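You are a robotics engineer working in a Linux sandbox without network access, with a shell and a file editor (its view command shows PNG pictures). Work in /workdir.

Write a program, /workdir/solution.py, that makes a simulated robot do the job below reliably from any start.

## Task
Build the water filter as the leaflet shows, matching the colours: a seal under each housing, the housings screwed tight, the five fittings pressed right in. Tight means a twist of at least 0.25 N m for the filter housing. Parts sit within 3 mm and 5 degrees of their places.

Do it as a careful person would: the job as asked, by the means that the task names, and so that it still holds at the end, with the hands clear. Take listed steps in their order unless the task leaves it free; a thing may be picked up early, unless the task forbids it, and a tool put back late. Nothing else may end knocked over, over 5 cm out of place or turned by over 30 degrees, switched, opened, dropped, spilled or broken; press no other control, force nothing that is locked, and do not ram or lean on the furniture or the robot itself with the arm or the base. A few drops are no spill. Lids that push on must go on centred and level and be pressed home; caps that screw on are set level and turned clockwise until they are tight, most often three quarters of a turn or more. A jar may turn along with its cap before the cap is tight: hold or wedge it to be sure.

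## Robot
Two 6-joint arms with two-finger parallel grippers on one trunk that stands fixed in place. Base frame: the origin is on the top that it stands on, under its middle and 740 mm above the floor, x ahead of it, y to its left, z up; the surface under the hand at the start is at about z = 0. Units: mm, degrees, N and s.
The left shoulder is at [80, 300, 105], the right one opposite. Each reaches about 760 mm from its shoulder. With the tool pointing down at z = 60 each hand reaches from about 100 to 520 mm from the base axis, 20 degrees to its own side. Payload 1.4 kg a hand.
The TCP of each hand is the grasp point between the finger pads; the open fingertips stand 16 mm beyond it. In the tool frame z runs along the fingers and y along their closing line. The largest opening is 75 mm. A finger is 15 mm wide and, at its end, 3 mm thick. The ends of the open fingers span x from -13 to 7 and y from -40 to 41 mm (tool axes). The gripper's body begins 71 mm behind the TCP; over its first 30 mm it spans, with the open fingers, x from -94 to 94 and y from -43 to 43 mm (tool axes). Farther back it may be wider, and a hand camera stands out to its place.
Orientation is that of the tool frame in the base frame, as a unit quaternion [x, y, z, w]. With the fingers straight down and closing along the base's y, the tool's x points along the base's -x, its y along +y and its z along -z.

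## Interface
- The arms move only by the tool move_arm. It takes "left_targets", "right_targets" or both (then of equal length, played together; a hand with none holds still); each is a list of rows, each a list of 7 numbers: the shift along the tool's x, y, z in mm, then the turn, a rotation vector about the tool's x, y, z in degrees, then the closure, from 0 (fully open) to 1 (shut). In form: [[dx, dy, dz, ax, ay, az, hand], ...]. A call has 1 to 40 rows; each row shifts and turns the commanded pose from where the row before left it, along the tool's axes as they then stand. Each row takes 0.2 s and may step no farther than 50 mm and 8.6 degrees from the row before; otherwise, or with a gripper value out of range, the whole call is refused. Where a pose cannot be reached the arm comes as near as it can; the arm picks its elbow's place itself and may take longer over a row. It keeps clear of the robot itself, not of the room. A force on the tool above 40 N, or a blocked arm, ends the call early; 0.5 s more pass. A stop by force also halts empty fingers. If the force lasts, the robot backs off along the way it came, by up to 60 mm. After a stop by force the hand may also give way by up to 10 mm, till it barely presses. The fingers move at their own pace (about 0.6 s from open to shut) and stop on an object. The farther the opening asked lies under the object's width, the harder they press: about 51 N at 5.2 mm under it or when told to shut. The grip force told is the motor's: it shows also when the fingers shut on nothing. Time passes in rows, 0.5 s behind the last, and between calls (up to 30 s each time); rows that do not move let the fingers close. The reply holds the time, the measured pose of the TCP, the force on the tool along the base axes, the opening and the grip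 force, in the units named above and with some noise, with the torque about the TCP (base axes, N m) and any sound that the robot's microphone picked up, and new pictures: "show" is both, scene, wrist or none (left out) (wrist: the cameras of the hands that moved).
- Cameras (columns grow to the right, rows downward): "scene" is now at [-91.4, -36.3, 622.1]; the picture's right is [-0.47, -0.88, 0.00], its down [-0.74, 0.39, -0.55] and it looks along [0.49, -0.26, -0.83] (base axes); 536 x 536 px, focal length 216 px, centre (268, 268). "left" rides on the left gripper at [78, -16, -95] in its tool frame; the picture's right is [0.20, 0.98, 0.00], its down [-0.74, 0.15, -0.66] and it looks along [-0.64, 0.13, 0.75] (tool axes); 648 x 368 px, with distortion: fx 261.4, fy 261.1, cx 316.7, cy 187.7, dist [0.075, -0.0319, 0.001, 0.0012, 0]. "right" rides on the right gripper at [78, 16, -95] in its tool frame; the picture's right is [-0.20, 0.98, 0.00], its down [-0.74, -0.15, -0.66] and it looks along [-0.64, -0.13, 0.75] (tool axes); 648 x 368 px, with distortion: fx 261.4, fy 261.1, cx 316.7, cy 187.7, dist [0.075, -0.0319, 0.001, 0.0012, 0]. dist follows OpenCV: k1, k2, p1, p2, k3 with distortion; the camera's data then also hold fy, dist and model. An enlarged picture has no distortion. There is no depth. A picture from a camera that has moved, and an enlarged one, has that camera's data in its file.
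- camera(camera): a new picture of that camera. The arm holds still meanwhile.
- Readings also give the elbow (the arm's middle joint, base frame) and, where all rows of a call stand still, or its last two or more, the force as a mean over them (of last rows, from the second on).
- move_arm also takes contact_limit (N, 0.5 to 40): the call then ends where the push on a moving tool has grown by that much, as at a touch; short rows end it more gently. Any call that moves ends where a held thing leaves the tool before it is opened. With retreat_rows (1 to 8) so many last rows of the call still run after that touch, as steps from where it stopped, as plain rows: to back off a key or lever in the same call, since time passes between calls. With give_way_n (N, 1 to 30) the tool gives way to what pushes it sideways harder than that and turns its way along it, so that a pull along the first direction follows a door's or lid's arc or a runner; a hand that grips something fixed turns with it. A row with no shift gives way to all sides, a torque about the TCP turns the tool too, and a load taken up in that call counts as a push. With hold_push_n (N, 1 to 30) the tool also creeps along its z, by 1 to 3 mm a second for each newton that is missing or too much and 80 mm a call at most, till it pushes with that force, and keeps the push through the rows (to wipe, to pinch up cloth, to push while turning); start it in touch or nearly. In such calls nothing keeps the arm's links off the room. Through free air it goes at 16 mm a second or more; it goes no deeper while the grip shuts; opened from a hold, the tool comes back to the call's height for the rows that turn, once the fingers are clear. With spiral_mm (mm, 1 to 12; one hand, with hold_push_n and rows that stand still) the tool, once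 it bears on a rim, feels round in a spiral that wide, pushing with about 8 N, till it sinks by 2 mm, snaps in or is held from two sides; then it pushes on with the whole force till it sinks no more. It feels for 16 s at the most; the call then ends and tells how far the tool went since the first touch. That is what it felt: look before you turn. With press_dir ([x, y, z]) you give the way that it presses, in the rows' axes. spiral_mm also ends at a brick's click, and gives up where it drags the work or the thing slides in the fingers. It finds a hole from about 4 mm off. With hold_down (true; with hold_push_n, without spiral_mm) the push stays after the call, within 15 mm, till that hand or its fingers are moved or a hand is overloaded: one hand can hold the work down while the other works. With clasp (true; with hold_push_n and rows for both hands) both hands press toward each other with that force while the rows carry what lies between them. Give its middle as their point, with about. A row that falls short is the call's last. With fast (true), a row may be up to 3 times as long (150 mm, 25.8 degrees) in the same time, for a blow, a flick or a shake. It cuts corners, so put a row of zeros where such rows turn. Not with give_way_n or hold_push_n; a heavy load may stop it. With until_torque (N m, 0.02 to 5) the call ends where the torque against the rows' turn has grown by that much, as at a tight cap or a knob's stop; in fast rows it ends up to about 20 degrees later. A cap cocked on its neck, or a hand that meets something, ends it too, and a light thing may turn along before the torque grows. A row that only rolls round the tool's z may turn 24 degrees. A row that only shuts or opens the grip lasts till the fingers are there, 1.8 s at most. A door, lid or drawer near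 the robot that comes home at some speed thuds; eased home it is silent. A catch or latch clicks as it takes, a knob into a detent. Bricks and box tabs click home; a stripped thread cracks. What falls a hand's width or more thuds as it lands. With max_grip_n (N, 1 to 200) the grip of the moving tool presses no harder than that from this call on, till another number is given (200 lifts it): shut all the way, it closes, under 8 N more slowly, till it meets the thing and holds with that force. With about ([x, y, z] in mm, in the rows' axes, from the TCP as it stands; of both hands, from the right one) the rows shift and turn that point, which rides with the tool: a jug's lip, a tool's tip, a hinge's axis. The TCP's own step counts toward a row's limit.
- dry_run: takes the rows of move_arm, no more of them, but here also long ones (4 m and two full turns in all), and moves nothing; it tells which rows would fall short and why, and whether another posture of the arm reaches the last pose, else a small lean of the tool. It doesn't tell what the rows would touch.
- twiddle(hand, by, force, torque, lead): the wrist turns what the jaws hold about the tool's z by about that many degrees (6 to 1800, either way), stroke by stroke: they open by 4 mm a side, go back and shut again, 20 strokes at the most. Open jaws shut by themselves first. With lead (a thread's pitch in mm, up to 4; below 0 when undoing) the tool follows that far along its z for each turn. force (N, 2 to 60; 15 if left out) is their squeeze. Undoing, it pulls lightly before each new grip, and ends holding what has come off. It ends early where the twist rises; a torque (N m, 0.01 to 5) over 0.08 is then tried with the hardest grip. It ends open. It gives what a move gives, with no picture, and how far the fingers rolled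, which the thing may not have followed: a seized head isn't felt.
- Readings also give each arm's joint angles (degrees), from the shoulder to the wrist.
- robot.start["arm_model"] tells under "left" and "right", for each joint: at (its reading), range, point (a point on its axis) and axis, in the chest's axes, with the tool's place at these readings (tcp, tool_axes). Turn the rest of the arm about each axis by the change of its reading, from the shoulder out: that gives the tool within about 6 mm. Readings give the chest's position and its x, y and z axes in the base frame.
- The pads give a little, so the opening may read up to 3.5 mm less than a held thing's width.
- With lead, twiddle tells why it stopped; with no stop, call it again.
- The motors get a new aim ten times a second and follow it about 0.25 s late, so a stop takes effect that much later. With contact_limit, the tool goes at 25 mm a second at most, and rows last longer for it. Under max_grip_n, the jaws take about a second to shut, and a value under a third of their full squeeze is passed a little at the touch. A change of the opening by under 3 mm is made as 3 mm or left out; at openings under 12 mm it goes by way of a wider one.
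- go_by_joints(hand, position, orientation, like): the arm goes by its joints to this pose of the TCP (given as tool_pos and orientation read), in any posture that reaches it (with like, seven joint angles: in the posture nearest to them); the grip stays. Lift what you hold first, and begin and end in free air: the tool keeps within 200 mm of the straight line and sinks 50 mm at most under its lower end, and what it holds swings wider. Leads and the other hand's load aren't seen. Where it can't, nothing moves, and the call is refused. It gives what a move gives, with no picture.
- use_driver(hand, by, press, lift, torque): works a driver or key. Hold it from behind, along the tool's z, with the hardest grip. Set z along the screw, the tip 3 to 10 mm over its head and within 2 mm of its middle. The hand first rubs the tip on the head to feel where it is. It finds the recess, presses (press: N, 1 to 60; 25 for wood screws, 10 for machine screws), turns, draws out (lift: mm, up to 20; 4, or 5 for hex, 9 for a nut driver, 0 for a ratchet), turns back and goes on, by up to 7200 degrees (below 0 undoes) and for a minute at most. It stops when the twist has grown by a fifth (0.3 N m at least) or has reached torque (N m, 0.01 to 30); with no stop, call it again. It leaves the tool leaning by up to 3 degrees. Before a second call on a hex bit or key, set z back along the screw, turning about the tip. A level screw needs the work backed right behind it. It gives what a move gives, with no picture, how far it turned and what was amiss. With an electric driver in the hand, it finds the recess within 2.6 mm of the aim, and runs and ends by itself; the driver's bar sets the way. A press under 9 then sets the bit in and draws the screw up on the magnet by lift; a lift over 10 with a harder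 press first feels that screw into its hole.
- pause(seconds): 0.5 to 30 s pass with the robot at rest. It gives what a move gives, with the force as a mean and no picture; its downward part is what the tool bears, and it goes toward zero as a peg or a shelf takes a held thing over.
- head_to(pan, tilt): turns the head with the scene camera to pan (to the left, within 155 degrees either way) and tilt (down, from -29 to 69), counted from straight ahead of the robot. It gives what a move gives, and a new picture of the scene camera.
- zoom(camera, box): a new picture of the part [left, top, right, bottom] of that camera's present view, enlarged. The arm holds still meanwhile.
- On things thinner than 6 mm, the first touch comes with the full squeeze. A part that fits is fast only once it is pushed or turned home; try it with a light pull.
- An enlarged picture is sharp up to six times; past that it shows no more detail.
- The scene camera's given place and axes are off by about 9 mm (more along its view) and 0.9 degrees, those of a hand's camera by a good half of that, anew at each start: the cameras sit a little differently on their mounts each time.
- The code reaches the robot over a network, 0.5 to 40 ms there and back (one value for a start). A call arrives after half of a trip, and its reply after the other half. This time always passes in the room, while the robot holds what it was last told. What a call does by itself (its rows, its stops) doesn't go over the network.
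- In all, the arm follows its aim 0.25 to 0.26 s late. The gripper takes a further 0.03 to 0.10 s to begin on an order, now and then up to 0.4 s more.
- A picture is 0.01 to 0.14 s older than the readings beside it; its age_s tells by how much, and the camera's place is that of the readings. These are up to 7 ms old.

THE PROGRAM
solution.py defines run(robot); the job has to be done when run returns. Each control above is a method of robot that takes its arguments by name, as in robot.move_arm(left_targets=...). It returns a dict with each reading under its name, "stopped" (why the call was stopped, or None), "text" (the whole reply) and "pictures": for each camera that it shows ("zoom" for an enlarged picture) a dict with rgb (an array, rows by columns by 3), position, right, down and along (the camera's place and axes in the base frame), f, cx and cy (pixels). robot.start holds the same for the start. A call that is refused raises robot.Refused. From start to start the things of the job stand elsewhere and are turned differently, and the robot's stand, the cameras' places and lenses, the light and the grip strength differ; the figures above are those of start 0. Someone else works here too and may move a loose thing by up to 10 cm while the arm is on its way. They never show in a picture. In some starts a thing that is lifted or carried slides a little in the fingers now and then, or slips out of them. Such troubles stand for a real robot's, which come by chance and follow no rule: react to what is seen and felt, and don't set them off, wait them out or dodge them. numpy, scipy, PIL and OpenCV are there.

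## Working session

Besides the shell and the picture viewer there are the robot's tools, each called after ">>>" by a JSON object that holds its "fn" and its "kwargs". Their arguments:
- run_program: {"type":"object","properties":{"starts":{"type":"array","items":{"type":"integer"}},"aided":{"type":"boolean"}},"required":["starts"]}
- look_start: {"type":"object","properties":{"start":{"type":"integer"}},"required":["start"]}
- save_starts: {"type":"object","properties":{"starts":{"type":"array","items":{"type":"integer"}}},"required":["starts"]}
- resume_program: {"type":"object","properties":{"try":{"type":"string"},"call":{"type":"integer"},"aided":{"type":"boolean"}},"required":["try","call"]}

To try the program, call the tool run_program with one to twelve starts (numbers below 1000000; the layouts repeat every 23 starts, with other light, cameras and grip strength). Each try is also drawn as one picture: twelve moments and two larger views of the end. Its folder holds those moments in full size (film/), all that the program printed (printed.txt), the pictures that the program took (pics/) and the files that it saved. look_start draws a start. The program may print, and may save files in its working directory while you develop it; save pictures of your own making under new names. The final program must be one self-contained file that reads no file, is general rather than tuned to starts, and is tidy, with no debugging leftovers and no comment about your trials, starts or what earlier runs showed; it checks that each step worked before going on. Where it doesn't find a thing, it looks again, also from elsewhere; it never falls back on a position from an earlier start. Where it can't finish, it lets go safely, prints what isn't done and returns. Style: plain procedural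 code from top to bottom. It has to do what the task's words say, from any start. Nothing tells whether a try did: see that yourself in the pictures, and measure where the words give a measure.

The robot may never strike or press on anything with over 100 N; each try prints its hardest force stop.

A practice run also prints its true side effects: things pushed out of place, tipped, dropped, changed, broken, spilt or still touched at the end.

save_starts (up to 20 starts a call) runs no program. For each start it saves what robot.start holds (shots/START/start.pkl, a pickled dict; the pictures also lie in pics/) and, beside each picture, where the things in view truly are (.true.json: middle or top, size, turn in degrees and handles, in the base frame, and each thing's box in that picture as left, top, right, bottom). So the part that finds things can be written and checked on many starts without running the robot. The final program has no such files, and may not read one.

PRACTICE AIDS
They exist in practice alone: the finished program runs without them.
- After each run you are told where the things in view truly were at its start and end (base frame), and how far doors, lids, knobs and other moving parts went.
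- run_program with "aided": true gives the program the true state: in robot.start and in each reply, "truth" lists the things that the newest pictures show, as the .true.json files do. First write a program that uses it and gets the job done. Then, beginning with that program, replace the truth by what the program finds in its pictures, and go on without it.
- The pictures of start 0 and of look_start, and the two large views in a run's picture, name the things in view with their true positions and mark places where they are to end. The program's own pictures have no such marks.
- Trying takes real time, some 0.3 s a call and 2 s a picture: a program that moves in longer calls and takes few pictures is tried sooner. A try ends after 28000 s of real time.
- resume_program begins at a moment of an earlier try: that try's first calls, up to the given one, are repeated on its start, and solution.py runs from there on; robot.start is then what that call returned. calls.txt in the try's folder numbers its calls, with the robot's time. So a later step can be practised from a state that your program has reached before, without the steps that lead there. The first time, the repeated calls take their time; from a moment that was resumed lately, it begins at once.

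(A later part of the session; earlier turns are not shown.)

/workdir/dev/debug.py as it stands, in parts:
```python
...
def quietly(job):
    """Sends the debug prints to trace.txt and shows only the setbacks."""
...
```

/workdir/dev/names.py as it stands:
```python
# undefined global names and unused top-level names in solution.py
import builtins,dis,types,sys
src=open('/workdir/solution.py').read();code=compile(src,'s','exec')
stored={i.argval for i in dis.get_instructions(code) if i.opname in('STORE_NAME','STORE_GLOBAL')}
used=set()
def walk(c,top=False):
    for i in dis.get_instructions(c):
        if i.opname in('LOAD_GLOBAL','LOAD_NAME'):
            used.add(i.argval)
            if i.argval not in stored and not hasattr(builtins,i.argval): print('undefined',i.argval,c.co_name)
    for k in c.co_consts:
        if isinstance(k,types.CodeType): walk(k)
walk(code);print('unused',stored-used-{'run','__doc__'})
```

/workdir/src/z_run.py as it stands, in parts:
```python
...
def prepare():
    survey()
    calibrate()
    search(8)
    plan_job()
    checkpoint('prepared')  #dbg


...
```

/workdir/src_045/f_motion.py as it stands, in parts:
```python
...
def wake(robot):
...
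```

```bash
cd /workdir && cat src/l_*.py src/z_*.py; cat dev/debug.py build.py
```

```text
# ---------------------------------------------------------------- mounting things on the base

TIGHT = .34  # N m of twist beyond that of free turning
MISSES = np.mgrid[-5.6:5.7:.35, -5.6:5.7:.35, :1].reshape(3, -1).T  # where an opening may be, from where it appears to be
TURNING = dict(GRASPS, housing=np.array([
    SimpleNamespace(tool=G, width=width, opening=opening, cost=cost, back=np.zeros(3)) for height in (97, 88, 76)
    for G, width, opening, cost in across(56, (height,), (0,), spare=14, leans=range(-60, 61, 15), cost=(97 - height) / 20)]))
TURNING['spout'] = np.r_[  # by its neck, else by its body; the upright pipe slips in the fingers
    all_grasps('spout', [(shift(0, -36, 0) @ G, *rest) for G, *rest in across(9.4, (131,), (2,), (90, 270), 0, 24, range(-60, 61, 10))]),
    [SimpleNamespace(**dict(vars(grasp), cost=grasp.cost + (15 if grasp.width < 10 else 2))) for grasp in GRASPS['spout']]]


def seat_for(kind, colour):
    """A thing's place on the base, with heights counted from there.

    turned counts a housing's steps of ten degrees.
    It is brought in at rise, meets the rim unless it is centred to within play, is in once it is below inside,
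    and is lowered to short with the given push.
    """
    if kind in SOCKETS:
        pose, heights, push = SOCKETS[kind][0] @ shift(0, 0, SOCKET_TOP - 15), (24, 15, 8.3 if kind == 'spout' else 11, 1.5, 1.1), 9
    else:
        pose = NECKS[colour] @ shift(0, 0, DECK)
        heights, push = {'seal': ((28, 15, 18, 13, 1.6), 0), 'housing': ((104, 15, 13.2, 10, 1.6), 4)}.get(kind, ((32, 23, 12, 0, 2.4), 2))
    return SimpleNamespace(kind=kind, colour=colour, pose=pose, push=push, thing=None, hand=None,
                           sits=False, snapped=False, tight=False, turned=0, **dict(zip(('rise', 'rim', 'inside', 'short', 'play'), heights)))


def offset_from(hand, seat):
    """Looks at the held thing over its seat; gives the seat's place and the thing's offset from it."""
    arm, p = now.arms[hand], observe(hand)
    require(p['held'], f'the {seat.kind} has slipped out')
    require(p['base seen'] or p['base shown'] < .2, 'the base is not to be seen')
    place = (p['base'] @ seat.pose)[:3, 3]
    print('  off', len(now.log), f"base {p['base score']:.2f}", place - (now.base @ seat.pose)[:3, 3], (arm.tool @ arm.in_hand)[:3, 3] - place, (arm.tool @ arm.in_hand)[:2, 2] / DEG, arm.force)  #dbg
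    return place, (arm.tool @ arm.in_hand)[:3, 3] - place


def push_home(hand, seat, tool):
    """Pushes the fitting that the hand holds harder and harder, till it snaps in."""
    arm, q, push = now.arms[hand], inverse(hand, tool)[0], 16
    for _ in range(7):
        seat.snapped = seat.snapped or 'snap' in drive(hand, [q], 5, press=push, still=2)['text']
        print('  push', len(now.log), f'{push:.0f}', seat.snapped, (inv(tool) @ now.arms[hand].tool)[:3, 3], now.arms[hand].force)  #dbg
        if seat.snapped or size(arm.force) > 35 or push > 36:
            break
        push += min(4.5, 36.5 - size(arm.force))
    drive(hand, [q], 12, press=1)


def insert(hand, seat, spin):
    """Lowers the held thing into its seat, trying other spots as long as it meets the rim."""
    arm, fitting = now.arms[hand], seat.kind in SOCKETS
    odds, aim, drift = (1 + (size(MISSES) / 3.5) ** 2) ** -3, np.zeros(3), np.zeros(3)
    catches = np.exp(-(size(MISSES[:, None] - MISSES) / seat.play) ** 4)

    def tool_at(height):
        facing = arm.tool @ arm.in_hand if SHAPES[seat.kind]['round'] else now.base @ seat.pose @ spin
        return shift(*place + aim - drift + height * UP) @ turn(2, np.arctan2(facing[1, 0], facing[0, 0])) @ inv(arm.in_hand)

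    planned = arm.in_hand
    place, off = offset_from(hand, seat)
    require(size(apply(arm.in_hand @ inv(planned), [(0, 0, 0), (0, 0, -60)]) - [(0, 0, 0), (0, 0, -60)]).max() < 9,
            f'the {seat.kind} has slid in the fingers')
    if seat.kind == 'housing':
        pinpoint(hand, tool_at(seat.rise), tool_at(seat.rise - 12), arm.in_hand[:3, 3], 2)
        drive(hand, line(hand, tool_at(78)), 8, still=2)
        require(short_of(hand, tool_at(78)) < 10, 'the housing has caught on the cartridge')
    for _ in range(14 if fitting else 4 if seat.kind == 'seal' else 7):
        drive(hand, line(hand, tool_at(seat.rim + 8)), 10, still=2)
        place, off = offset_from(hand, seat)
        pinpoint(hand, tool_at(seat.rim + 4), tool_at(seat.rim - 6), arm.in_hand[:3, 3], seat.play * .6)
        path = line(hand, tool_at(seat.short - 1))
        seat.snapped = 'snap' in drive(hand, [*path, path[-1]], 5, press=[0] * len(path) + [seat.push], still=2)['text']
        place, off = offset_from(hand, seat)
        if seat.snapped or off[2] < seat.inside and size(off[:2]) < (2 if seat.kind == 'seal' else 5):
            break
        require(off[2] < seat.rim + 7, f'something is in the way of the {seat.kind}')
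        drive(hand, line(hand, tool_at(seat.rim + 3)), 10)
        ray = place + off - (arm.tool @ arm.eye)[:3, 3]
        for spot, weight in ((off, .75), (aim, .4)):
            odds *= 1 - weight * np.exp(-(size(MISSES - spot * [1, 1, 0]) / seat.play) ** 4)
        odds *= np.exp(-(size(MISSES + ray * [1, 1, 0] * np.clip(seat.rim - off[2], -2, 2) / ray[2]) / 4) ** 2)
        aim, drift = MISSES[(catches @ odds).argmax()], np.clip(drift + .35 * (off - aim) * [1, 1, 0], -4, 4)
        print('  MISS', len(now.log), 'next', aim, drift)  #dbg
    else:
        require(seat.kind == 'seal', f'the {seat.kind} does not go in')
    aim, drift = np.zeros((2, 3)) if fitting else (aim, drift)
    if fitting and rate_pushes(hand, arm.tool @ arm.in_hand, [present_grasp(hand)])[0] < 8:
        push_home(hand, seat, tool_at(0))
    elif seat.push:
        drive(hand, line(hand, tool_at(off[2] + 1))[-1:], 12)


def measure(seat):
    """The seated thing's pose from its seat, as the hand's camera shows it from here or else from nearby; None if it is not seen."""
    thing, play = seat.thing, .3 if seat.kind in SOCKETS else 1
    facing, found = levelled(inv(now.base) @ thing.pose)[:3, :3], None
    for view in range(4):
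        if view:
            seat.hand = stand_off(seat.hand, thing)
        p = observe(seat.hand, thing)
        T = p['base'] @ seat.pose
        T[:3, :3] = T[:3, :3] @ facing
        yaws = [0] if SHAPES[thing.kind]['round'] else range(-40 - 40 * view, 41 + 40 * view, 10)
        guesses = [raised(T, height) @ turn(2, yaw * DEG) for height in (0, 6, 12) for yaw in yaws]
        score, S = max((settle(thing.kind, S, p, [4, 2.5, 1.5, 1], (play, play, 4, 1, 1, 20)) for S in guesses), key=lambda fit: fit[0])
        now.notes.append(('fit', len(now.log), thing.kind, inv(p['pose']) @ S, score))  #dbg
        print('  measured', len(now.log), f"{score:.2f} base {p['base score']:.2f}", untwist(inv(p['base'] @ seat.pose) @ S) * [1, 1, 1, 57, 57, 57], tells_turn(thing, p['pose']))  #dbg
        if score > .45 and p['base seen']:
            found = inv(p['base'] @ seat.pose) @ S
            thing.pose = now.base @ seat.pose @ shift(0, 0, found[2, 3]) @ turn(2, untwist(levelled(found))[5])
            if tells_turn(thing, p['pose']):
                break
    return found


def holder():
    return next((hand for hand, arm in now.arms.items() if arm.held), None)


def still_outside(hand, seat):
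    """Whether the hand still holds the thing and has not got it into its seat."""
    arm, p = now.arms[hand], observe(hand)
    off = (arm.tool @ arm.in_hand - p['base'] @ seat.pose)[:3, 3]
    return p['held'] and not seat.snapped and (off[2] > seat.inside or size(off[:2]) > 8)


def bring(seat):
    """Brings a thing to its seat, by way of the table where it has to be gripped anew, and lets go of it there."""
    for _ in range(5):
        plan = None if holder() else fetch(seat.kind, seat)
        hand = holder()
        arm = now.arms[hand]
        cost = rate_seats(hand, arm.held, seat, [present_grasp(hand)])[:, 0]
        if arm.doubts < 2 and cost.min() < (40 if plan is None or plan.place is None else 2):
            break
        lay_down(hand, seat)
    require(arm.held, f'the {seat.kind} cannot be brought to its place')
    spin = SPINS[cost.argmin()]
    print('SEAT', len(now.log), seat.kind, f'{cost.min():.1f}', cost.argmin() * 15)  #dbg
    checkpoint('held ' + seat.kind)  #dbg
    arm.doubts += 1
    travel(hand, inverse(hand, raised(now.base @ seat.pose @ spin, seat.rise + 4) @ inv(arm.in_hand))[0])
    if arm.opening < arm.width - 3:
        check_hold(hand)
    if not attempt(insert, hand, seat, spin) and still_outside(hand, seat):
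        arm.held.trouble[hand] += 1.5
        drive(hand, line(hand, raised(arm.tool, max(5, seat.rise + seat.pose[2, 3] - (arm.tool @ arm.in_hand)[2, 3]))), 10)
        require(False, f'the {seat.kind} has to be brought in anew')
    arm.held.seat, seat.thing, seat.hand = seat, arm.held, hand
    let_go(hand)


def unseat(seat, complaint):
    """Takes a thing that turns out not to be in its seat for a loose one again."""
    thing = seat.thing
    thing.seat = seat.thing = None
    seat.sits, seat.turned = False, 0
    relocate(seat.hand, thing)
    require(False, complaint)


def mount(seat):
    """Puts a thing in its seat and checks how it sits."""
    if not seat.thing:
        bring(seat)
    found = measure(seat)
    height = found[2, 3] if found is not None else 0 if seat.kind in SOCKETS else np.inf
    if not seat.snapped and height > (13.3 if seat.kind == 'housing' else 11 if seat.kind in SOCKETS else 3):
        unseat(seat, f'the {seat.kind} does not sit right')
    seat.sits = True
    checkpoint('mounted ' + seat.kind)  #dbg


def plan_stroke(thing, angles):
    """The hand and grasp that can best turn a seated thing, and through which of the angles."""
    grasps, best = TURNING[thing.kind], (np.inf,)
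    for hand in hands():
        cost = rate_holds(hand, thing, thing.pose @ turn(2, angles), grasps, 0)
        for first in range(36 if thing.kind == 'housing' else 1):
            total = (np.maximum.accumulate(cost[first:])[1:] / 2 + [grasp.cost for grasp in grasps] + thing.trouble[hand]
                     + 2.5 * angles[-1] / (angles[first + 1:, None] - angles[first]))
            last, g = np.unravel_index(total.argmin(), total.shape)
            best = min(best, (total.min(), hand, grasps[g], angles[first:first + last + 2]), key=lambda plan: plan[0])
    require(len(best) > 1, f'the {thing.kind} cannot be turned')
    print('STROKE', len(now.log), f'{best[0]:.1f}', best[1], inv(best[2].tool)[:3, 2], inv(best[2].tool)[:3, 3], best[3][[0, -1]] / DEG)  #dbg
    return best[1:]


def close_in(hand, thing, grasp, angles):
    """Brings the open fingers round a seated thing; gives the postures that turn it through the angles."""
    tools = thing.pose @ turn(2, angles) @ grasp.tool
    path = np.array(way_out(hand, inverse(hand, tools[0])[0], hand_balls(hand, grasp.opening), obstacles(hand)))
    was = now.base @ thing.seat.pose
    travel(hand, path[-1], grasp.opening)
    drive(hand, path[-1:], 8)
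    correction = shift(*(observe(hand)['base'] @ thing.seat.pose - was)[:3, 3])
    require(size(correction[:3, 3]) < 9, 'the base has moved')
    drive(hand, inverse(hand, correction @ forward(hand, path[::-1]))[0], 9, still=2)
    return inverse(hand, correction @ tools)[0]


def tighten(seat):
    """Screws a housing down, stroke by stroke, till the twist rises, and checks that it has come down."""
    thing = seat.thing
    hand, grasp, angles = plan_stroke(thing, -10 * DEG * np.arange(61))
    arm, stroke, seat.hand = now.arms[hand], close_in(hand, thing, grasp, angles), hand
    felt, squeeze, limit, at = [.06] * 3, 26, seat.turned + 200, 0
    while felt[-1] < np.median(felt) + TIGHT and seat.turned < limit:
        if at == 0:
            grip(hand, 0, squeeze)
            require(abs(arm.opening - grasp.width) < 6, 'the fingers missed the housing')
        some = stroke[at + 1:at + (4 if seat.turned < 75 else 2)]
        drive(hand, some, 15, press=squeeze / 6, max_grip_n=squeeze)
        at, seat.turned = at + len(some), seat.turned + len(some)
        felt.append(arm.torque[2])
        print('  turn', len(now.log), seat.turned, (inv(forward(hand, some[-1])) @ arm.tool)[:3, 3], arm.force, (arm.torque * 100).round(), arm.opening)  #dbg
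        if felt[-1] > np.median(felt) + TIGHT / 2:
            squeeze = min(squeeze + 10, 56)
        if at == len(stroke) - 1 and felt[-1] < np.median(felt) + TIGHT:
            drive(hand, some[-1:], 15, still=0)
            grip(hand, grasp.opening)
            drive(hand, stroke[::-1], 28, still=2)
            at = 0
    drive(hand, stroke[at:at + 1], 15, still=0)
    grip(hand, grasp.opening)
    withdraw(hand)
    found = measure(seat)
    require(seat.turned < limit and (found is None or found[2, 3] < 8), 'the housing is not tight')
    seat.tight = True


def press(seat):
    """Grips a fitting anew that has not snapped into its socket yet, and pushes it home."""
    thing, options = seat.thing, []
    poses, grasps = spun(thing.kind, thing.pose), GRASPS[thing.kind]
    for hand in hands():
        cost = rate_holds(hand, thing, poses, grasps, 0) + rate_pushes(hand, poses, grasps) + [grasp.cost for grasp in grasps]
        options.append((cost.min() + thing.trouble[hand], hand, *np.unravel_index(cost.argmin(), cost.shape)))
    cost, hand, spin, g = min(options)
    print('PRESS', len(now.log), f'{cost:.1f}', hand, inv(grasps[g].tool)[:3, 2], inv(grasps[g].tool)[:3, 3])  #dbg
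    require(cost < np.inf, f'the {thing.kind} cannot be pressed')
    thing.trouble[hand] += 4
    seat.hand = hand
    q = close_in(hand, thing, grasps[g], np.array([spin * 15 * DEG]))[0]
    grip(hand, 0, 55)
    gripped = now.arms[hand].opening > 3
    if gripped:
        push_home(hand, seat, raised(forward(hand, q), (now.base @ seat.pose - thing.pose)[2, 3]))
    grip(hand, grasps[g].opening)
    withdraw(hand)
    found = measure(seat)
    if found is None and not gripped:
        unseat(seat, f'the {thing.kind} is not in its socket')
    require(seat.snapped or found is not None and found[2, 3] < 1.5, f'the {thing.kind} is not pressed home')
    seat.snapped = True


def align(seat):
    """Turns a fitting in its socket till it points as the leaflet shows."""
    thing = seat.thing
    for _ in range(9):
        found = measure(seat)
        require(found is not None, f'the {thing.kind} is not to be seen')
        angle = -untwist(found)[5]
        if abs(angle) < 2.2 * DEG:
            return
        seat.hand, grasp, angles = plan_stroke(thing, np.linspace(0, angle, 2 + int(abs(angle) / (10 * DEG))))
        stroke = close_in(seat.hand, thing, grasp, angles)
        grip(seat.hand, 0)
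        drive(seat.hand, stroke, 8, press=1, still=2)
        thing.pose = thing.pose @ turn(2, angles[-1])
        grip(seat.hand, grasp.opening)
        withdraw(seat.hand)
    require(False, f'the {thing.kind} does not point the right way')


# ---------------------------------------------------------------- the job

def recover():
    """Notes the approach that failed, gets both hands clear and finds out whether they still hold anything."""
    now.failures.append(now.goal)
    for hand, arm in now.arms.items():
        if size(arm.q - PARK) > .15:
            if arm.held:
                attempt(check_hold, hand)
            elif arm.closure == 1:
                attempt(grip, hand, min(arm.opening + 12, 75))
            attempt(withdraw, hand)


def complete(seat):
    """Does what is left to do at a seat."""
    if not seat.sits:
        mount(seat)
    if seat.kind == 'housing' and not seat.tight:
        tighten(seat)
    if seat.kind in SOCKETS and not seat.snapped:
        press(seat)
    if not SHAPES[seat.kind]['round']:
        align(seat)


def plan_job():
    """The seats in the leaflet's order; of the necks, the one farthest from the arms comes first."""
    necks = sorted(NECKS, key=lambda colour: -min(size((now.base @ NECKS[colour])[:2, 3] - (60, y)) for y in (-300, 300)))
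    fittings = [seat_for(kind, SOCKETS[kind][1]) for kind in ('bung', 'gauge', 'elbow', 'spout', 'knob')]
    now.seats = [seat_for(kind or colour, colour) for kind in ('seal', None, 'housing') for colour in necks] + fittings
    now.seats += [seat for seat in fittings if not SHAPES[seat.kind]['round']]  # a last look at which way they point


def build():
    while now.seats:
        setbacks = 0
        while not attempt(complete, now.seats[0]):
            recover()
            setbacks += 1
            require(len(now.log) < 1600, 'too long')  #dbg
            require(setbacks < 20, f'giving up on the {now.seats[0].kind}')
        seat = now.seats[0]  #dbg
        now.seats, now.failures = now.seats[1:], []
        checkpoint('done ' + seat.kind)  #dbg


def prepare():
    survey()
    calibrate()
    search(8)
    plan_job()
    checkpoint('prepared')  #dbg


def run(robot):
    wake(robot)
    if attempt(prepare):
        attempt(build)
        for seat in now.seats:
            print(f'Not done: the {seat.kind} at the {seat.colour} seat')
    else:
        print('Not done: nothing has been built')
    if holder():
        attempt(lay_down, holder(), now.seats[0])
    for hand in SIDE:
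        attempt(park, hand)


import pickle, time, traceback, zlib
cv2.setNumThreads(1)
np.set_printoptions(precision=1, suppress=True, linewidth=200)


def angle_between(a, b):
    return np.arccos(np.clip((a * b).sum(-1), -1, 1))


def state():
    d = {k: v for k, v in vars(now).items() if k not in ('robot', 'log', 'notes')}
    if 'scene' in d:
        d['scene'] = {k: v for k, v in d['scene'].items() if k not in ('image', 'screens', 'known')}
    return zlib.compress(pickle.dumps(d), 1)


def checkpoint(name=''):
    n = len(now.log)
    open(f'state_{n}.pkl', 'wb').write(state())
    print('==', n, name, 'cpu %.0f' % time.process_time(), 't %.0f' % max([l[2].get('time_s', 0) for l in now.log if l] + [0]), flush=True)


def dump():
    pickle.dump((now.log, now.notes), open('log.pkl', 'wb'))


def restore(robot, path):
    vars(now).update(pickle.loads(zlib.decompress(open(path, 'rb').read())))
    now.robot, now.notes = robot, []
    vars(now).setdefault('stale', False), vars(now).setdefault('failures', []), vars(now).setdefault('goal', ('right', np.eye(4)))
    [vars(t).setdefault('doubtful', t.kind == 'housing' and not t.seat and t.pose is not None) for t in now.things], [vars(a).setdefault('width', a.opening) for a in now.arms.values()]
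    for seat in now.seats:
        vars(seat).update(vars(seat_for(seat.kind, seat.colour)), **{k: v for k, v in vars(seat).items() if k in ('thing', 'snapped', 'turned', 'hand', 'sits', 'tight')})
    now.log = [None] * int(path.split('_')[-1][:-4])
    take_readings(robot.start)


def quietly(job):
    """Sends the debug prints to trace.txt and shows only the setbacks."""
    import sys
    out, sys.stdout = sys.stdout, open('trace.txt', 'w', buffering=1)
    try:
        job()
    except BaseException:
        print('CRASH', ' | '.join(l.strip() for l in traceback.format_exc().splitlines() if not set(l) <= set(' ~^'))[-600:])
    finally:
        sys.stdout = out
        dump()
        lines = [l for l in open('trace.txt') if l.startswith(('Setback', 'Not done', 'CRASH'))]
        print(''.join([l[9:] for l in lines if l.startswith('Setback')][:6] + [l for l in lines if l.startswith('Not')][:1] + [l for l in lines if l.startswith('CRASH')]), 'calls', len(now.log), 'cpu %.0f' % time.process_time())


if 'run' in globals():
    real_run = run

    def run(robot):
        quietly(lambda: real_run(robot))
import sys,glob
final='--final' in sys.argv
extra=[a for a in sys.argv[1:] if not a.startswith('--')]
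src=''.join(open(f).read() for f in sorted(glob.glob('/workdir/src/*.py')))
if final:
    src=''.join(l for l in src.splitlines(True) if not l.rstrip().endswith('#dbg'))
else:
    src=src.replace('import cv2\n','import os\nos.environ["OMP_NUM_THREADS"]=os.environ["OPENBLAS_NUM_THREADS"]="1"\nimport cv2\n',1)+open('/workdir/dev/debug.py').read()
for f in extra: src+='\n'+open(f).read()
open('/workdir/solution.py','w').write(src)
compile(src,'solution.py','exec');print(len(src.splitlines()),'lines')
```

```bash
cd /workdir && cat > dev/x_prep.py <<'EOF'


def run(robot):
    def job():
        wake(robot)
        prepare()
    quietly(job)
EOF
python build.py dev/x_prep.py && python dev/names.py; cat dev/racks.py | head -40
```

```text
2438 lines
unused {'restore'}
# the rack's apparent height in the hand pictures, against the hand's reach
exec(open('/workdir/dev/M.py').read());cv2.setNumThreads(1)
for run in sys.argv[1:]:
    at(run,prepared_n(run) if run[:3]!='046' else 60);rack=things_of('rack')[0].pose;m=SHAPES['rack'];out=[]
    d=glob.glob(f'/workdir/runs/{run}*')[0];log,notes=pickle.load(open(d+'/log.pkl','rb'))
    looks=[n for n in notes if n[0]=='look'];files=sorted(glob.glob(d+'/pics/*_right.png')+glob.glob(d+'/pics/*_left.png'),key=lambda f:int(f.split('/')[-1].split('_')[0]))[-len(looks):]
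    last=None
    for n,fn in zip(looks,files):
        c=apply(inv(n[3])@rack,(0,0,24))
        if n[2]<50 or size(c)>300 or c[2]<50 or abs(c[0])>.9*c[2] or not -.6<c[1]/c[2]<.25 or last is not None and size(n[3][:3,3]-last)<25: continue
        last=n[3][:3,3]
        p=picture(dict(n[8],rgb=cv2.imread(fn)[...,::-1].copy()));p['screens'].append(screen(p,apply(inv(n[4]),hand_faces(n[5]))));p['pose']=n[3]
        T,s,info=track(m,inv(n[3])@rack,p,[20,14,10,6,4,2,1],belief(rack,m['centre'],(20,20,15,2,2,6)))
        if s>.6:
            T=n[3]@T;tool=(n[3]@inv(n[4]))[:3,3]
            out.append((n[1],size(tool[:2]-(60,300 if n[1]=='left' else -300)),T[2,3],T[:2,3]-rack[:2,3],np.arccos(T[2,2])/DEG))
    print(run,now.base[:2,3].round(),' '.join(f"{h[0]}{r:.0f}:{z:+.0f}" for h,r,z,xy,t in sorted(out,key=lambda o:o[:2])[::max(1,len(out)//14)]),flush=True)
```

>>> {"fn": "run_program", "kwargs": {"starts": [35,37,41,43], "aided": true}}

```text
start 35: the program ran to its end; ended at 147 s after 57 calls; force stops 0; side effects: none; picture: runs/047_start35/film.png
truly, at the start (base frame, mm): filter base middle [298.0, -150.0, 27.0], turned -93.0 degrees; seal ring middle [426.0, -78.0, 19.0], turned 90.0 degrees; sediment cartridge middle [506.0, 73.0, 48.0], turned 111.0 degrees; seal ring middle [426.0, -165.0, 19.0], turned 90.0 degrees; carbon cartridge middle [265.0, 59.0, 48.0], turned 130.0 degrees; seal ring middle [426.0, -252.0, 19.0], turned 90.0 degrees; resin cartridge middle [112.0, -155.0, 48.0], turned 12.0 degrees; filter housing middle [126.0, -33.0, 28.0], turned 165.0 degrees; filter housing middle [430.0, 46.0, 28.0], turned 95.0 degrees; filter housing middle [544.0, 155.0, 28.0], turned -162.0 degrees; inlet elbow middle [426.0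, -429.0, 8.0], turned 69.0 degrees; pressure gauge middle [495.0, -274.0, 19.0], turned -99.0 degrees; drain bung middle [190.0, -197.0, 11.0], turned 71.0 degrees; tap knob middle [503.0, -179.0, 15.0], turned -128.0 degrees; spark plug middle [398.0, 292.0, 38.0], turned 90.0 degrees; pilot nozzle middle [398.0, 250.0, 38.0], turned 90.0 degrees
truly, at the end (base frame, mm): filter base middle [298.0, -150.0, 27.0], turned -93.0 degrees; seal ring middle [426.0, -78.0, 19.0], turned 90.0 degrees; sediment cartridge middle [506.0, 73.0, 48.0], turned 111.0 degrees; seal ring middle [426.0, -252.0, 19.0], turned 90.0 degrees; resin cartridge middle [112.0, -155.0, 48.0], turned 12.0 degrees; filter housing middle [126.0, -33.0, 28.0], turned 165.0 degrees; filter housing middle [430.0, 46.0, 28.0], turned 95.0 degrees; filter housing middle [544.0, 155.0, 28.0], turned -162.0 degrees; inlet elbow middle [426.0, -429.0, 8.0], turned 69.0 degrees; pressure gauge middle [495.0, -274.0, 19.0], turned -99.0 degrees; drain bung middle [190.0, -197.0, 11.0], turned 71.0 degrees; tap knob middle [503.0, -179.0, 15.0], turned -128.0 degrees; swan spout middle [256.0, -432.0, 75.0], turned -78.0 degrees; fittings block middle [363.0, -379.0, 12.0], turned -78.0 degrees; seal board middle [426.0, -165.0, 9.0], turned -90.0 degrees; water filter leaflet middle [644.0, -180.0, 133.0], turned -90.0 degrees
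 calls 57 cpu 31

start 37: the program ran to its end; ended at 146 s after 61 calls; force stops 0; side effects: none; picture: runs/047_start37/film.png
truly, at the start (base frame, mm): filter base middle [303.0, -120.0, 27.0], turned -88.0 degrees; seal ring middle [449.0, -57.0, 19.0], turned 92.0 degrees; sediment cartridge middle [511.0, 216.0, 48.0], turned -23.0 degrees; seal ring middle [452.0, -144.0, 19.0], turned 92.0 degrees; carbon cartridge middle [398.0, 120.0, 48.0], turned 88.0 degrees; seal ring middle [454.0, -231.0, 19.0], turned 92.0 degrees; resin cartridge middle [101.0, 124.0, 48.0], turned -78.0 degrees; filter housing middle [262.0, 88.0, 28.0], turned -35.0 degrees; filter housing middle [285.0, 179.0, 28.0], turned 174.0 degrees; filter housing middle [492.0, 95.0, 28.0], turned 89.0 degrees; inlet elbow middle [167.0, -295.0, 8.0], turned 179.0 degrees; pressure gauge middle [147.0, -42.0, 19.0], turned 142.0 degrees; drain bung middle [149.0, -208.0, 11.0], turned 130.0 degrees; tap knob middle [238.0, -311.0, 15.0], turned -7.0 degrees; swan spout middle [270.0, -362.0, 75.0], turned -96.0 degrees; pilot nozzle middle [398.0, 300.0, 38.0], turned 90.0 degrees
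truly, at the end (base frame, mm): filter base middle [303.0, -120.0, 27.0], turned -88.0 degrees; sediment cartridge middle [511.0, 216.0, 48.0], turned -23.0 degrees; seal ring middle [454.0, -231.0, 19.0], turned 92.0 degrees; resin cartridge middle [101.0, 124.0, 48.0], turned -78.0 degrees; filter housing middle [262.0, 88.0, 28.0], turned -35.0 degrees; inlet elbow middle [167.0, -295.0, 8.0], turned 179.0 degrees; pressure gauge middle [147.0, -42.0, 19.0], turned 142.0 degrees; drain bung middle [149.0, -208.0, 11.0], turned 130.0 degrees; tap knob middle [238.0, -311.0, 15.0], turned -7.0 degrees; swan spout middle [270.0, -362.0, 75.0], turned -96.0 degrees; fittings block middle [387.0, -345.0, 12.0], turned -96.0 degrees; seal board middle [452.0, -144.0, 9.0], turned -88.0 degrees; water filter leaflet middle [643.0, -121.0, 133.0], turned -88.0 degrees
 calls 61 cpu 31

start 41: the program ran to its end; ended at 203 s after 77 calls; force stops 0; side effects: none; picture: runs/047_start41/film.png
truly, at the start (base frame, mm): filter base middle [302.0, -126.0, 27.0], turned -92.0 degrees; seal ring middle [428.0, 12.0, 19.0], turned 92.0 degrees; sediment cartridge middle [160.0, 182.0, 48.0], turned -54.0 degrees; seal ring middle [431.0, -75.0, 19.0], turned 92.0 degrees; carbon cartridge middle [158.0, -59.0, 48.0], turned 118.0 degrees; seal ring middle [434.0, -162.0, 19.0], turned 92.0 degrees; resin cartridge middle [158.0, -141.0, 48.0], turned 61.0 degrees; filter housing middle [157.0, 98.0, 28.0], turned -3.0 degrees; filter housing middle [331.0, 147.0, 28.0], turned 8.0 degrees; filter housing middle [471.0, 137.0, 28.0], turned 54.0 degrees; inlet elbow middle [388.0, -415.0, 8.0], turned 110.0 degrees; pressure gauge middle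 [503.0, -76.0, 19.0], turned -76.0 degrees; drain bung middle [217.0, -320.0, 11.0], turned -127.0 degrees; swan spout middle [296.0, -357.0, 75.0], turned -92.0 degrees; pilot nozzle middle [398.0, 300.0, 38.0], turned 90.0 degrees; flame probe middle [398.0, 258.0, 38.0], turned 90.0 degrees
truly, at the end (base frame, mm): filter base middle [302.0, -126.0, 27.0], turned -92.0 degrees; sediment cartridge middle [160.0, 182.0, 48.0], turned -54.0 degrees; carbon cartridge middle [158.0, -59.0, 48.0], turned 118.0 degrees; seal ring middle [434.0, -162.0, 19.0], turned 92.0 degrees; resin cartridge middle [158.0, -141.0, 48.0], turned 61.0 degrees; filter housing middle [157.0, 98.0, 28.0], turned -3.0 degrees; inlet elbow middle [388.0, -415.0, 8.0], turned 110.0 degrees; drain bung middle [217.0, -320.0, 11.0], turned -127.0 degrees; tap knob middle [246.0, -429.0, 22.0], turned 180.0 degrees; swan spout middle [296.0, -357.0, 75.0], turned -92.0 degrees; fittings block middle [411.0, -331.0, 12.0], turned -92.0 degrees; seal board middle [431.0, -75.0, 9.0], turned -88.0 degrees
 calls 77 cpu 40

start 43: the program ran to its end; ended at 146 s after 65 calls; force stops 0; side effects: none; picture: runs/047_start43/film.png
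truly, at the start (base frame, mm): filter base middle [293.0, -217.0, 27.0], turned -92.0 degrees; seal ring middle [414.0, -133.0, 19.0], turned 94.0 degrees; sediment cartridge middle [223.0, 31.0, 48.0], turned -177.0 degrees; seal ring middle [419.0, -220.0, 19.0], turned 94.0 degrees; carbon cartridge middle [155.0, -246.0, 48.0], turned -150.0 degrees; seal ring middle [425.0, -307.0, 19.0], turned 94.0 degrees; resin cartridge middle [98.0, -164.0, 48.0], turned 58.0 degrees; filter housing middle [102.0, 108.0, 28.0], turned -76.0 degrees; filter housing middle [335.0, -11.0, 28.0], turned -12.0 degrees; filter housing middle [481.0, 42.0, 28.0], turned 113.0 degrees; inlet elbow middle [346.0, -531.0, 8.0], turned -156.0 degrees; pressure gauge middle [503.0, -197.0, 19.0], turned 180.0 degrees; tap knob middle [457.0, -506.0, 15.0], turned 122.0 degrees; swan spout middle [259.0, -460.0, 75.0], turned -88.0 degrees; spark plug middle [398.0, 242.0, 38.0], turned 90.0 degrees; pilot nozzle middle [398.0, 200.0, 38.0], turned 90.0 degrees
truly, at the end (base frame, mm): filter base middle [293.0, -217.0, 27.0], turned -92.0 degrees; seal ring middle [414.0, -133.0, 19.0], turned 94.0 degrees; sediment cartridge middle [223.0, 31.0, 48.0], turned -177.0 degrees; seal ring middle [419.0, -220.0, 19.0], turned 94.0 degrees; carbon cartridge middle [155.0, -246.0, 48.0], turned -150.0 degrees; seal ring middle [425.0, -307.0, 19.0], turned 94.0 degrees; resin cartridge middle [98.0, -164.0, 48.0], turned 58.0 degrees; filter housing middle [102.0, 108.0, 28.0], turned -76.0 degrees; filter housing middle [335.0, -11.0, 28.0], turned -12.0 degrees; inlet elbow middle [346.0, -531.0, 8.0], turned -156.0 degrees; drain bung middle [598.0, -449.0, 11.0], turned -10.0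 degrees; tap knob middle [457.0, -506.0, 15.0], turned 122.0 degrees; swan spout middle [259.0, -460.0, 75.0], turned -88.0 degrees; seal board middle [419.0, -220.0, 9.0], turned -86.0 degrees; fittings block middle [372.0, -426.0, 12.0], turned -88.0 degrees; burner bar middle [283.0, 158.0, 36.0], turned -90.0 degrees
 calls 65 cpu 32
```

```bash
cd /workdir; for s in 35 37 41 43; do echo == $s; grep -E "mark|calibrated|^rack|found|Setback" runs/047_start$s/trace.txt | cut -c1-150; done
```

```text
== 35
  found 12 rack 0.88 [ 360.3 -388.1   11.8] [0. 0. 1.]
  found 12 board 0.71 [ 424.7 -173.8    2. ] [ 0. -0.  1.]
  found 12 seal 0.79 [ 426.2 -174.4   18.1] [ 0. -0.  1.]
  found 12 seal 0.67 [ 425.7 -261.    18.4] [0. 0. 1.]
  found 12 seal 0.66 [424.5 -86.8  18.5] [-0.  0.  1.]
  found 12 yellow 0.76 [502.4  64.2  47.6] [0. 0. 1.]
  found 12 orange 0.69 [ 110.2 -164.6   47.3] [-0.  0.  1.]
  found 12 housing 0.83 [123.1 -42.1  28.5] [-1.   0.3 -0. ]
  found 12 housing 0.80 [427.7  37.4  28.2] [-0.1  1.  -0. ]
  found 12 housing 0.75 [541.4 146.8  28.1] [-1.  -0.3 -0. ]
  found 12 black 0.67 [263.   49.8  47.3] [-0.  0.  1.]
  found 12 knob 0.84 [ 501.  -187.9   15. ] [ 0.6  0.8 -0. ]
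  found 12 bung 0.92 [ 188.2 -206.5   10.2] [-0.3 -0.9  0. ]
  found 12 elbow 0.71 [ 421.9 -445.     8.9] [ 1.  -0.3 -0. ]
  found 12 gauge 0.70 [ 493.5 -283.3   18.4] [0. 0. 1.]
  found 12 spout 0.81 [ 282.8 -435.    33.5] [-0.  0.  1.]
  mark 14 right 0 0.85 [-16.4  -2.3   0.7  -1.2   2.1  -0.8]
  mark 16 right 0 0.80 [ 4.2 -2.1 -3.8 -0.1 -0.7 -0.4]
  mark 19 right 0 0.82 [-2.1  0.7 -0.1 -0.9  0.6  0.2]
  mark 21 right 0 0.73 [-0.4 -0.7  0.6 -0.3 -0.   0.1]
  mark 23 right 0 0.77 [ 0.4  0.3  0.4 -0.3  0.1  0. ]
  mark 25 right 0 0.80 [ 0.5  0.4 -0.1  0.1 -0.1  0.1]
  mark 27 right 0 0.83 [-0.  -0.2  0.4 -0.6  0.3  0. ]
  mark 29 right 0 0.80 [-0.5 -0.2  0.1 -0.2  0.2  0. ]
  mark 31 right 1 0.80 [-3.6  2.7  2.1 -0.3  0.9 -0.3]
  mark 33 right 1 0.82 [ 1.4  1.2 -0.6 -1.3  0.5  0.2]
  mark 35 right 1 0.68 [-1.1  0.3 -1.7 -1.1  0.5 -0. ]
  mark 38 right 1 0.80 [ 1.9  1.  -0.4 -1.1  0.8 -0.4]
calibrated right 38 12 [np.float64(19.431156982967252)]
  mark 41 left 0 0.83 [-35.2  12.1 -12.1  -1.1   3.3   7.7]
  mark 43 left 0 0.86 [ 4.5  3.3 -0.9 -1.3 -0.6 -0.2]
  mark 45 left 0 0.80 [-0.9  1.   1.4  0.5 -0.1 -0.2]
  mark 47 left 0 0.82 [-0.2 -5.7 -9.5 -1.1  2.3 -0.7]
  mark 49 left 0 0.83 [ 0.3  0.5  1.2 -0.5  0.1  0.3]
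  mark 51 left 0 0.81 [ 0.  -1.4 -0.9 -0.7 -0.1 -0.2]
  mark 53 left 0 0.87 [-0.2  0.1 -1.6 -0.2 -0.1  0. ]
  mark 55 left 0 0.78 [-0.7 -1.4 -0.9 -0.4 -0.2 -0.2]
  mark 57 left 1 0.87 [-0.1  3.1 -0.4 -0.9  0.5  0. ]
calibrated left 57 9 [np.float64(52.44703224472577)]
rack [ 0.9 -0.1  0.2  1.  -0.2  0.2]
== 37
  found 12 rack 0.81 [ 380.1 -334.9   13.2] [0. 0. 1.]
  found 12 board 0.75 [ 440.9 -133.4    2.5] [0. 0. 1.]
  found 12 seal 0.68 [435.9 -46.7  18.6] [-0.  0.  1.]
  found 12 seal 0.65 [ 441.2 -133.5   18.5] [-0.  0.  1.]
  found 12 seal 0.57 [ 446.5 -220.5   18.5] [-0.  0.  1.]
  found 12 yellow 0.75 [490.3 227.9  47.4] [-0. -0.  1.]
  found 12 orange 0.64 [ 83.1 125.7  47.3] [-0.  0.  1.]
  found 12 housing 0.82 [244.8  93.1  28.3] [ 0.8 -0.5 -0. ]
  found 12 housing 0.75 [265.2 184.7  28.4] [-1.   0.1 -0. ]
  found 12 housing 0.58 [474.4 106.5  28.2] [ 0. -1.  0.]
  found 12 black 0.63 [375.7 127.8  47.7] [0.1 0.  1. ]
  found 12 knob 0.86 [ 231.3 -306.1   15. ] [-1.   0.1  0. ]
  found 12 bung 0.66 [ 147.2 -214.4    9.9] [-0.6  0.7  0.3]
  found 12 elbow 0.85 [ 166.9 -291.9    8.9] [-0.  1.  0.]
  found 12 gauge 0.66 [133.3 -39.1  18.4] [-0. -0.  1.]
  found 12 spout 0.61 [ 290.8 -356.4   37.3] [-0.  0.  1.]
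  mark 14 right 0 0.84 [ 3.5 13.7  2.5  2.3 -0.4 -1.6]
  mark 16 right 0 0.82 [ 0.2 -0.3  2.4 -0.8  0.2 -0.3]
  mark 18 right 0 0.82 [ 0.  -0.2  1.5 -0.4 -0.1  0.3]
  mark 20 right 0 0.78 [ 0.8 -3.3 -2.6 -0.2 -0.4  0.1]
  mark 22 right 0 0.82 [ 1.4 -2.6 -3.5 -0.8 -0.3  0. ]
  mark 24 right 0 0.79 [ 0.3 -0.2 -0.4 -0.3  0.3 -0.1]
  mark 26 right 0 0.80 [ 0.3  0.8 -0.2 -0.2 -0.1  0.1]
  mark 28 right 0 0.74 [ 0.1 -0.7  0.4 -0.4  0.1  0.1]
  mark 30 right 1 0.88 [-2.6 -2.6 -0.2 -0.3  0.9 -0. ]
  mark 32 right 1 0.69 [-1.1  0.6  1.6 -1.   1.2 -0.2]
  mark 34 right 1 0.74 [ 2.4 -0.3 -1.6 -0.2  0.3 -0. ]
  mark 36 right 1 0.85 [ 0.7 -0.4 -0.8 -1.4  0.2  0.1]
calibrated right 36 12 [np.float64(29.286164053678263)]
  mark 39 left 0 0.80 [19.6  0.9 -4.  -2.1 -1.1 -1.9]
  mark 41 left 0 0.84 [-5.7  5.4 -5.2 -0.8 -0.6  0.3]
  mark 43 left 0 0.79 [-1.  -0.7  1.2 -0.7  0.4 -0.5]
  mark 45 left 0 0.77 [-1.6  0.1  0.9 -0.4 -0.1  0.2]
  mark 47 left 0 0.80 [-1.1 -0.5 -1.4 -0.5  0.   0.1]
  mark 49 left 0 0.79 [-0.1 -0.4 -0.8 -0.2 -0.1 -0.2]
  mark 51 left 0 0.79 [-0.8  0.8  1.5 -0.6  0.1  0.1]
  mark 53 left 0 0.74 [-0.1 -0.3  0.6 -0.3 -0.2  0. ]
  mark 55 left 1 0.81 [ 2.7  3.4  0.1 -1.4  0.6  0.1]
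  mark 57 left 1 0.87 [ 0.2  1.5 -0.7 -0.8  0.5  0.1]
  mark 59 left 1 0.86 [ 0.9  0.6  0.5 -1.1  0.3  0. ]
  mark 61 left 1 0.86 [ 0.4  0.2  0.4 -1.1  0.4 -0. ]
calibrated left 61 12 [np.float64(57.68831318738714)]
rack [ 2.  -1.  -1.2  1.2 -0.3  0.2]
== 41
  found 12 rack 0.85 [ 419.7 -325.1   13. ] [0. 0. 1.]
  found 12 board 0.71 [439.1 -70.2   2.4] [0. 0. 1.]
  found 12 seal 0.76 [441.1 -70.5  18.1] [ 0. -0.  1.]
  found 12 seal 0.69 [ 442.9 -157.4   18.5] [-0.  0.  1.]
  found 12 seal 0.65 [435.7  16.7  18.5] [-0. -0.  1.]
  found 12 yellow 0.77 [164.9 184.9  47.5] [ 0. -0.  1.]
  found 12 orange 0.68 [ 166.8 -139.4   47.5] [-0.  0.  1.]
  found 12 housing 0.84 [162.5 100.   28.5] [ 1. -0. -0.]
  found 12 housing 0.82 [336.9 151.5  27.8] [ 1.   0.1 -0. ]
  found 12 housing 0.81 [476.3 142.7  27.9] [ 0.6  0.8 -0. ]
  found 12 black 0.66 [163.4 -56.4  47.6] [ 0. -0.  1.]
  found 12 bung 0.94 [ 227.4 -317.9   10. ] [0.6 0.8 0. ]
  found 12 gauge 0.68 [511.2 -70.4  18.3] [0. 0. 1.]
  found 12 spout 0.60 [ 332.5 -352.5   36.5] [-0.  0.  1.]
  mark 14 right 0 0.69 [-4.2  1.1  3.6  1.7  0.6 -1.7]
  mark 16 right 0 0.81 [ -3.9 -20.6  -6.5  -0.7   2.2   0.1]
  mark 18 right 0 0.77 [ 1.9  1.   0.8 -0.   0.  -0. ]
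  mark 20 right 0 0.70 [ 0.3  0.5  1.3 -0.1 -0.2 -0. ]
  mark 22 right 0 0.75 [ 1.   0.5  0.   0.3 -0.   0.2]
  mark 24 right 0 0.81 [ 0.4  0.3  0.9 -0.7  0.3  0.1]
  mark 26 right 0 0.78 [ 0.  -3.3 -0.5 -0.4  0.1  0.1]
  mark 28 right 0 0.79 [-0.4 -0.3  0.1 -0.3  0.1  0. ]
  mark 30 right 1 0.71 [-8.7 -9.3  0.5  0.1  0.7 -0.1]
  mark 32 right 1 0.89 [-14.    0.2  -1.1  -1.3   0.8  -0. ]
  mark 34 right 1 0.76 [-3.2 -0.7  1.5 -0.1  1.1 -0.1]
  mark 36 right 1 0.78 [-3.1 -1.4 -1.1 -0.7  0.4  0. ]
calibrated right 36 12 [np.float64(63.867314991268316)]
  mark 39 left 0 0.86 [ -9.2  10.2 -11.4  -3.1   0.8   1.2]
  mark 41 left 0 0.57 [ 4.3  5.6 -0.8  0.2 -0.1 -0.6]
  mark 43 left 0 0.82 [ 3.2  2.1  6.4  1.1 -1.8 -0.1]
  mark 45 left 0 0.83 [-0.4  1.9  4.6 -0.2 -0.8  0.3]
  mark 47 left 0 0.83 [ 1.2 -0.8 -4.3 -0.8  0.2 -0.3]
  mark 49 left 0 0.84 [-1.2  1.5  5.  -0.1 -1.2  0.2]
  mark 51 left 0 0.85 [-1.1 -4.4 -3.5 -0.7  0.4 -0.7]
  mark 53 left 0 0.83 [ 0.3  1.1  1.3 -0.  -0.6  0. ]
  mark 55 left 1 0.72 [-3.   1.8 -2.2 -0.8  1.1 -0.2]
  mark 57 left 1 0.84 [ 0.8  0.4  0.7 -1.3  0.4 -0. ]
  mark 59 left 1 0.76 [-0.3  0.2 -0.4 -1.2  0.5 -0.2]
  mark 61 left 1 0.77 [ 0.7 -0.4  2.  -1.4  0.4  0. ]
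calibrated left 61 12 [np.float64(104.47872056640027)]
rack [ 0.6 -1.9 -1.1  1.2 -0.4 -0. ]
  found 64 elbow 0.68 [ 371.7 -434.7    8.9] [1.  0.3 0. ]
  found 77 knob 0.55 [ 230.2 -450.7   11.9] [-0.2  0.8  0.5]
== 43
  found 14 rack 0.89 [ 374.3 -418.7   12. ] [0. 0. 1.]
  found 14 board 0.74 [ 419.9 -212.5    1.8] [ 0. -0.  1.]
  found 14 seal 0.72 [ 414.8 -126.    18.1] [ 0. -0.  1.]
  found 14 seal 0.68 [ 419.9 -212.4   18.4] [-0.  0.  1.]
  found 14 seal 0.66 [ 426.3 -299.3   18.5] [-0.  0.  1.]
  found 14 yellow 0.70 [220.2  36.5  47.2] [-0. -0.  1.]
  found 14 orange 0.65 [  98.2 -159.9   47.3] [-0.  0.  1.]
  found 14 housing 0.88 [477.6  50.   27.9] [-0.4  0.9 -0. ]
  found 14 housing 0.80 [ 98.2 111.3  28.2] [ 0.3 -1.  -0. ]
  found 14 housing 0.76 [332.6  -4.3  28.1] [ 1.  -0.2 -0. ]
  found 14 black 0.62 [ 153.8 -240.1   47.7] [ 0. -0.  1.]
  found 14 knob 0.62 [ 460.  -497.6   15. ] [ 0.5 -0.8  0. ]
  found 14 bung 0.83 [ 600.7 -439.9   10. ] [-1.   0.2  0. ]
  found 14 gauge 0.64 [ 502.7 -189.    18.3] [-0.  0.  1.]
  found 14 spout 0.61 [ 290.  -452.2   34.2] [-0.  0.  1.]
  mark 16 right 0 0.79 [ 9.5  2.5 -3.7 -0.3 -0.3 -2.3]
  mark 18 right 0 0.80 [-2.5 -9.8 -3.7 -0.8  1.   0.2]
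  mark 20 right 0 0.67 [-1.9 -2.8 -0.1 -0.8 -0.1 -0. ]
  mark 22 right 0 0.77 [ 2.3 -0.3 -1.6 -0.1 -0.5 -0.1]
  mark 24 right 0 0.74 [-0.9 -2.2  0.4 -0.2  0.3  0.1]
  mark 26 right 0 0.80 [-0.1 -1.  -0.3 -0.3 -0.  -0. ]
  mark 28 right 0 0.83 [ 0.1  0.1  0.5 -0.2  0.2 -0.2]
  mark 30 right 0 0.76 [ 0.6 -0.8 -0.  -0.3 -0.  -0.1]
  mark 32 right 1 0.86 [-4.1 -5.4  2.  -0.2  0.7  0.2]
  mark 34 right 1 0.80 [ 0.1  0.1  0.1 -1.2  0.8  0. ]
  mark 36 right 1 0.85 [ 1.1 -1.5 -1.5 -1.1  0.5  0. ]
  mark 38 right 1 0.91 [ 0.3 -0.3 -1.2 -1.2  0.5 -0. ]
calibrated right 38 12 [np.float64(15.583218043982416)]
  mark 41 left 0 0.80 [13.5 -0.  11.   1.1 -0.1  3.3]
  mark 43 left 0 0.78 [-6.4 -0.5 -0.2 -0.3 -0.4  0.1]
  mark 45 left 0 0.82 [ 4.3  0.1  0.8 -0.3 -0.6  0.1]
  mark 47 left 0 0.78 [ 0.2  2.8  0.6 -0.3 -0.4  0.2]
  mark 49 left 0 0.79 [-0.2 -0.6 -0.5 -0.3  0.2  0. ]
  mark 51 left 0 0.76 [ 0.1  0.5  0.5 -0.   0.   0.2]
  mark 53 left 0 0.79 [-0.1 -0.1  0.  -0.1  0.   0.1]
  mark 55 left 0 0.76 [-0.3 -0.4  0.2 -0.   0.2 -0. ]
  mark 57 left 1 0.65 [ 7.4  0.4 -3.4 -1.8  1.  -0.3]
  mark 61 left 1 0.73 [-1.5  0.9  0.5 -0.9  0.5  0.1]
calibrated left 61 10 [np.float64(50.96410975803731)]
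rack [ 1.1 -1.4  0.   1.1 -0.3  0.2]
  found 65 elbow 0.63 [ 355.6 -523.6    8.9] [-0.4  0.9 -0. ]
```

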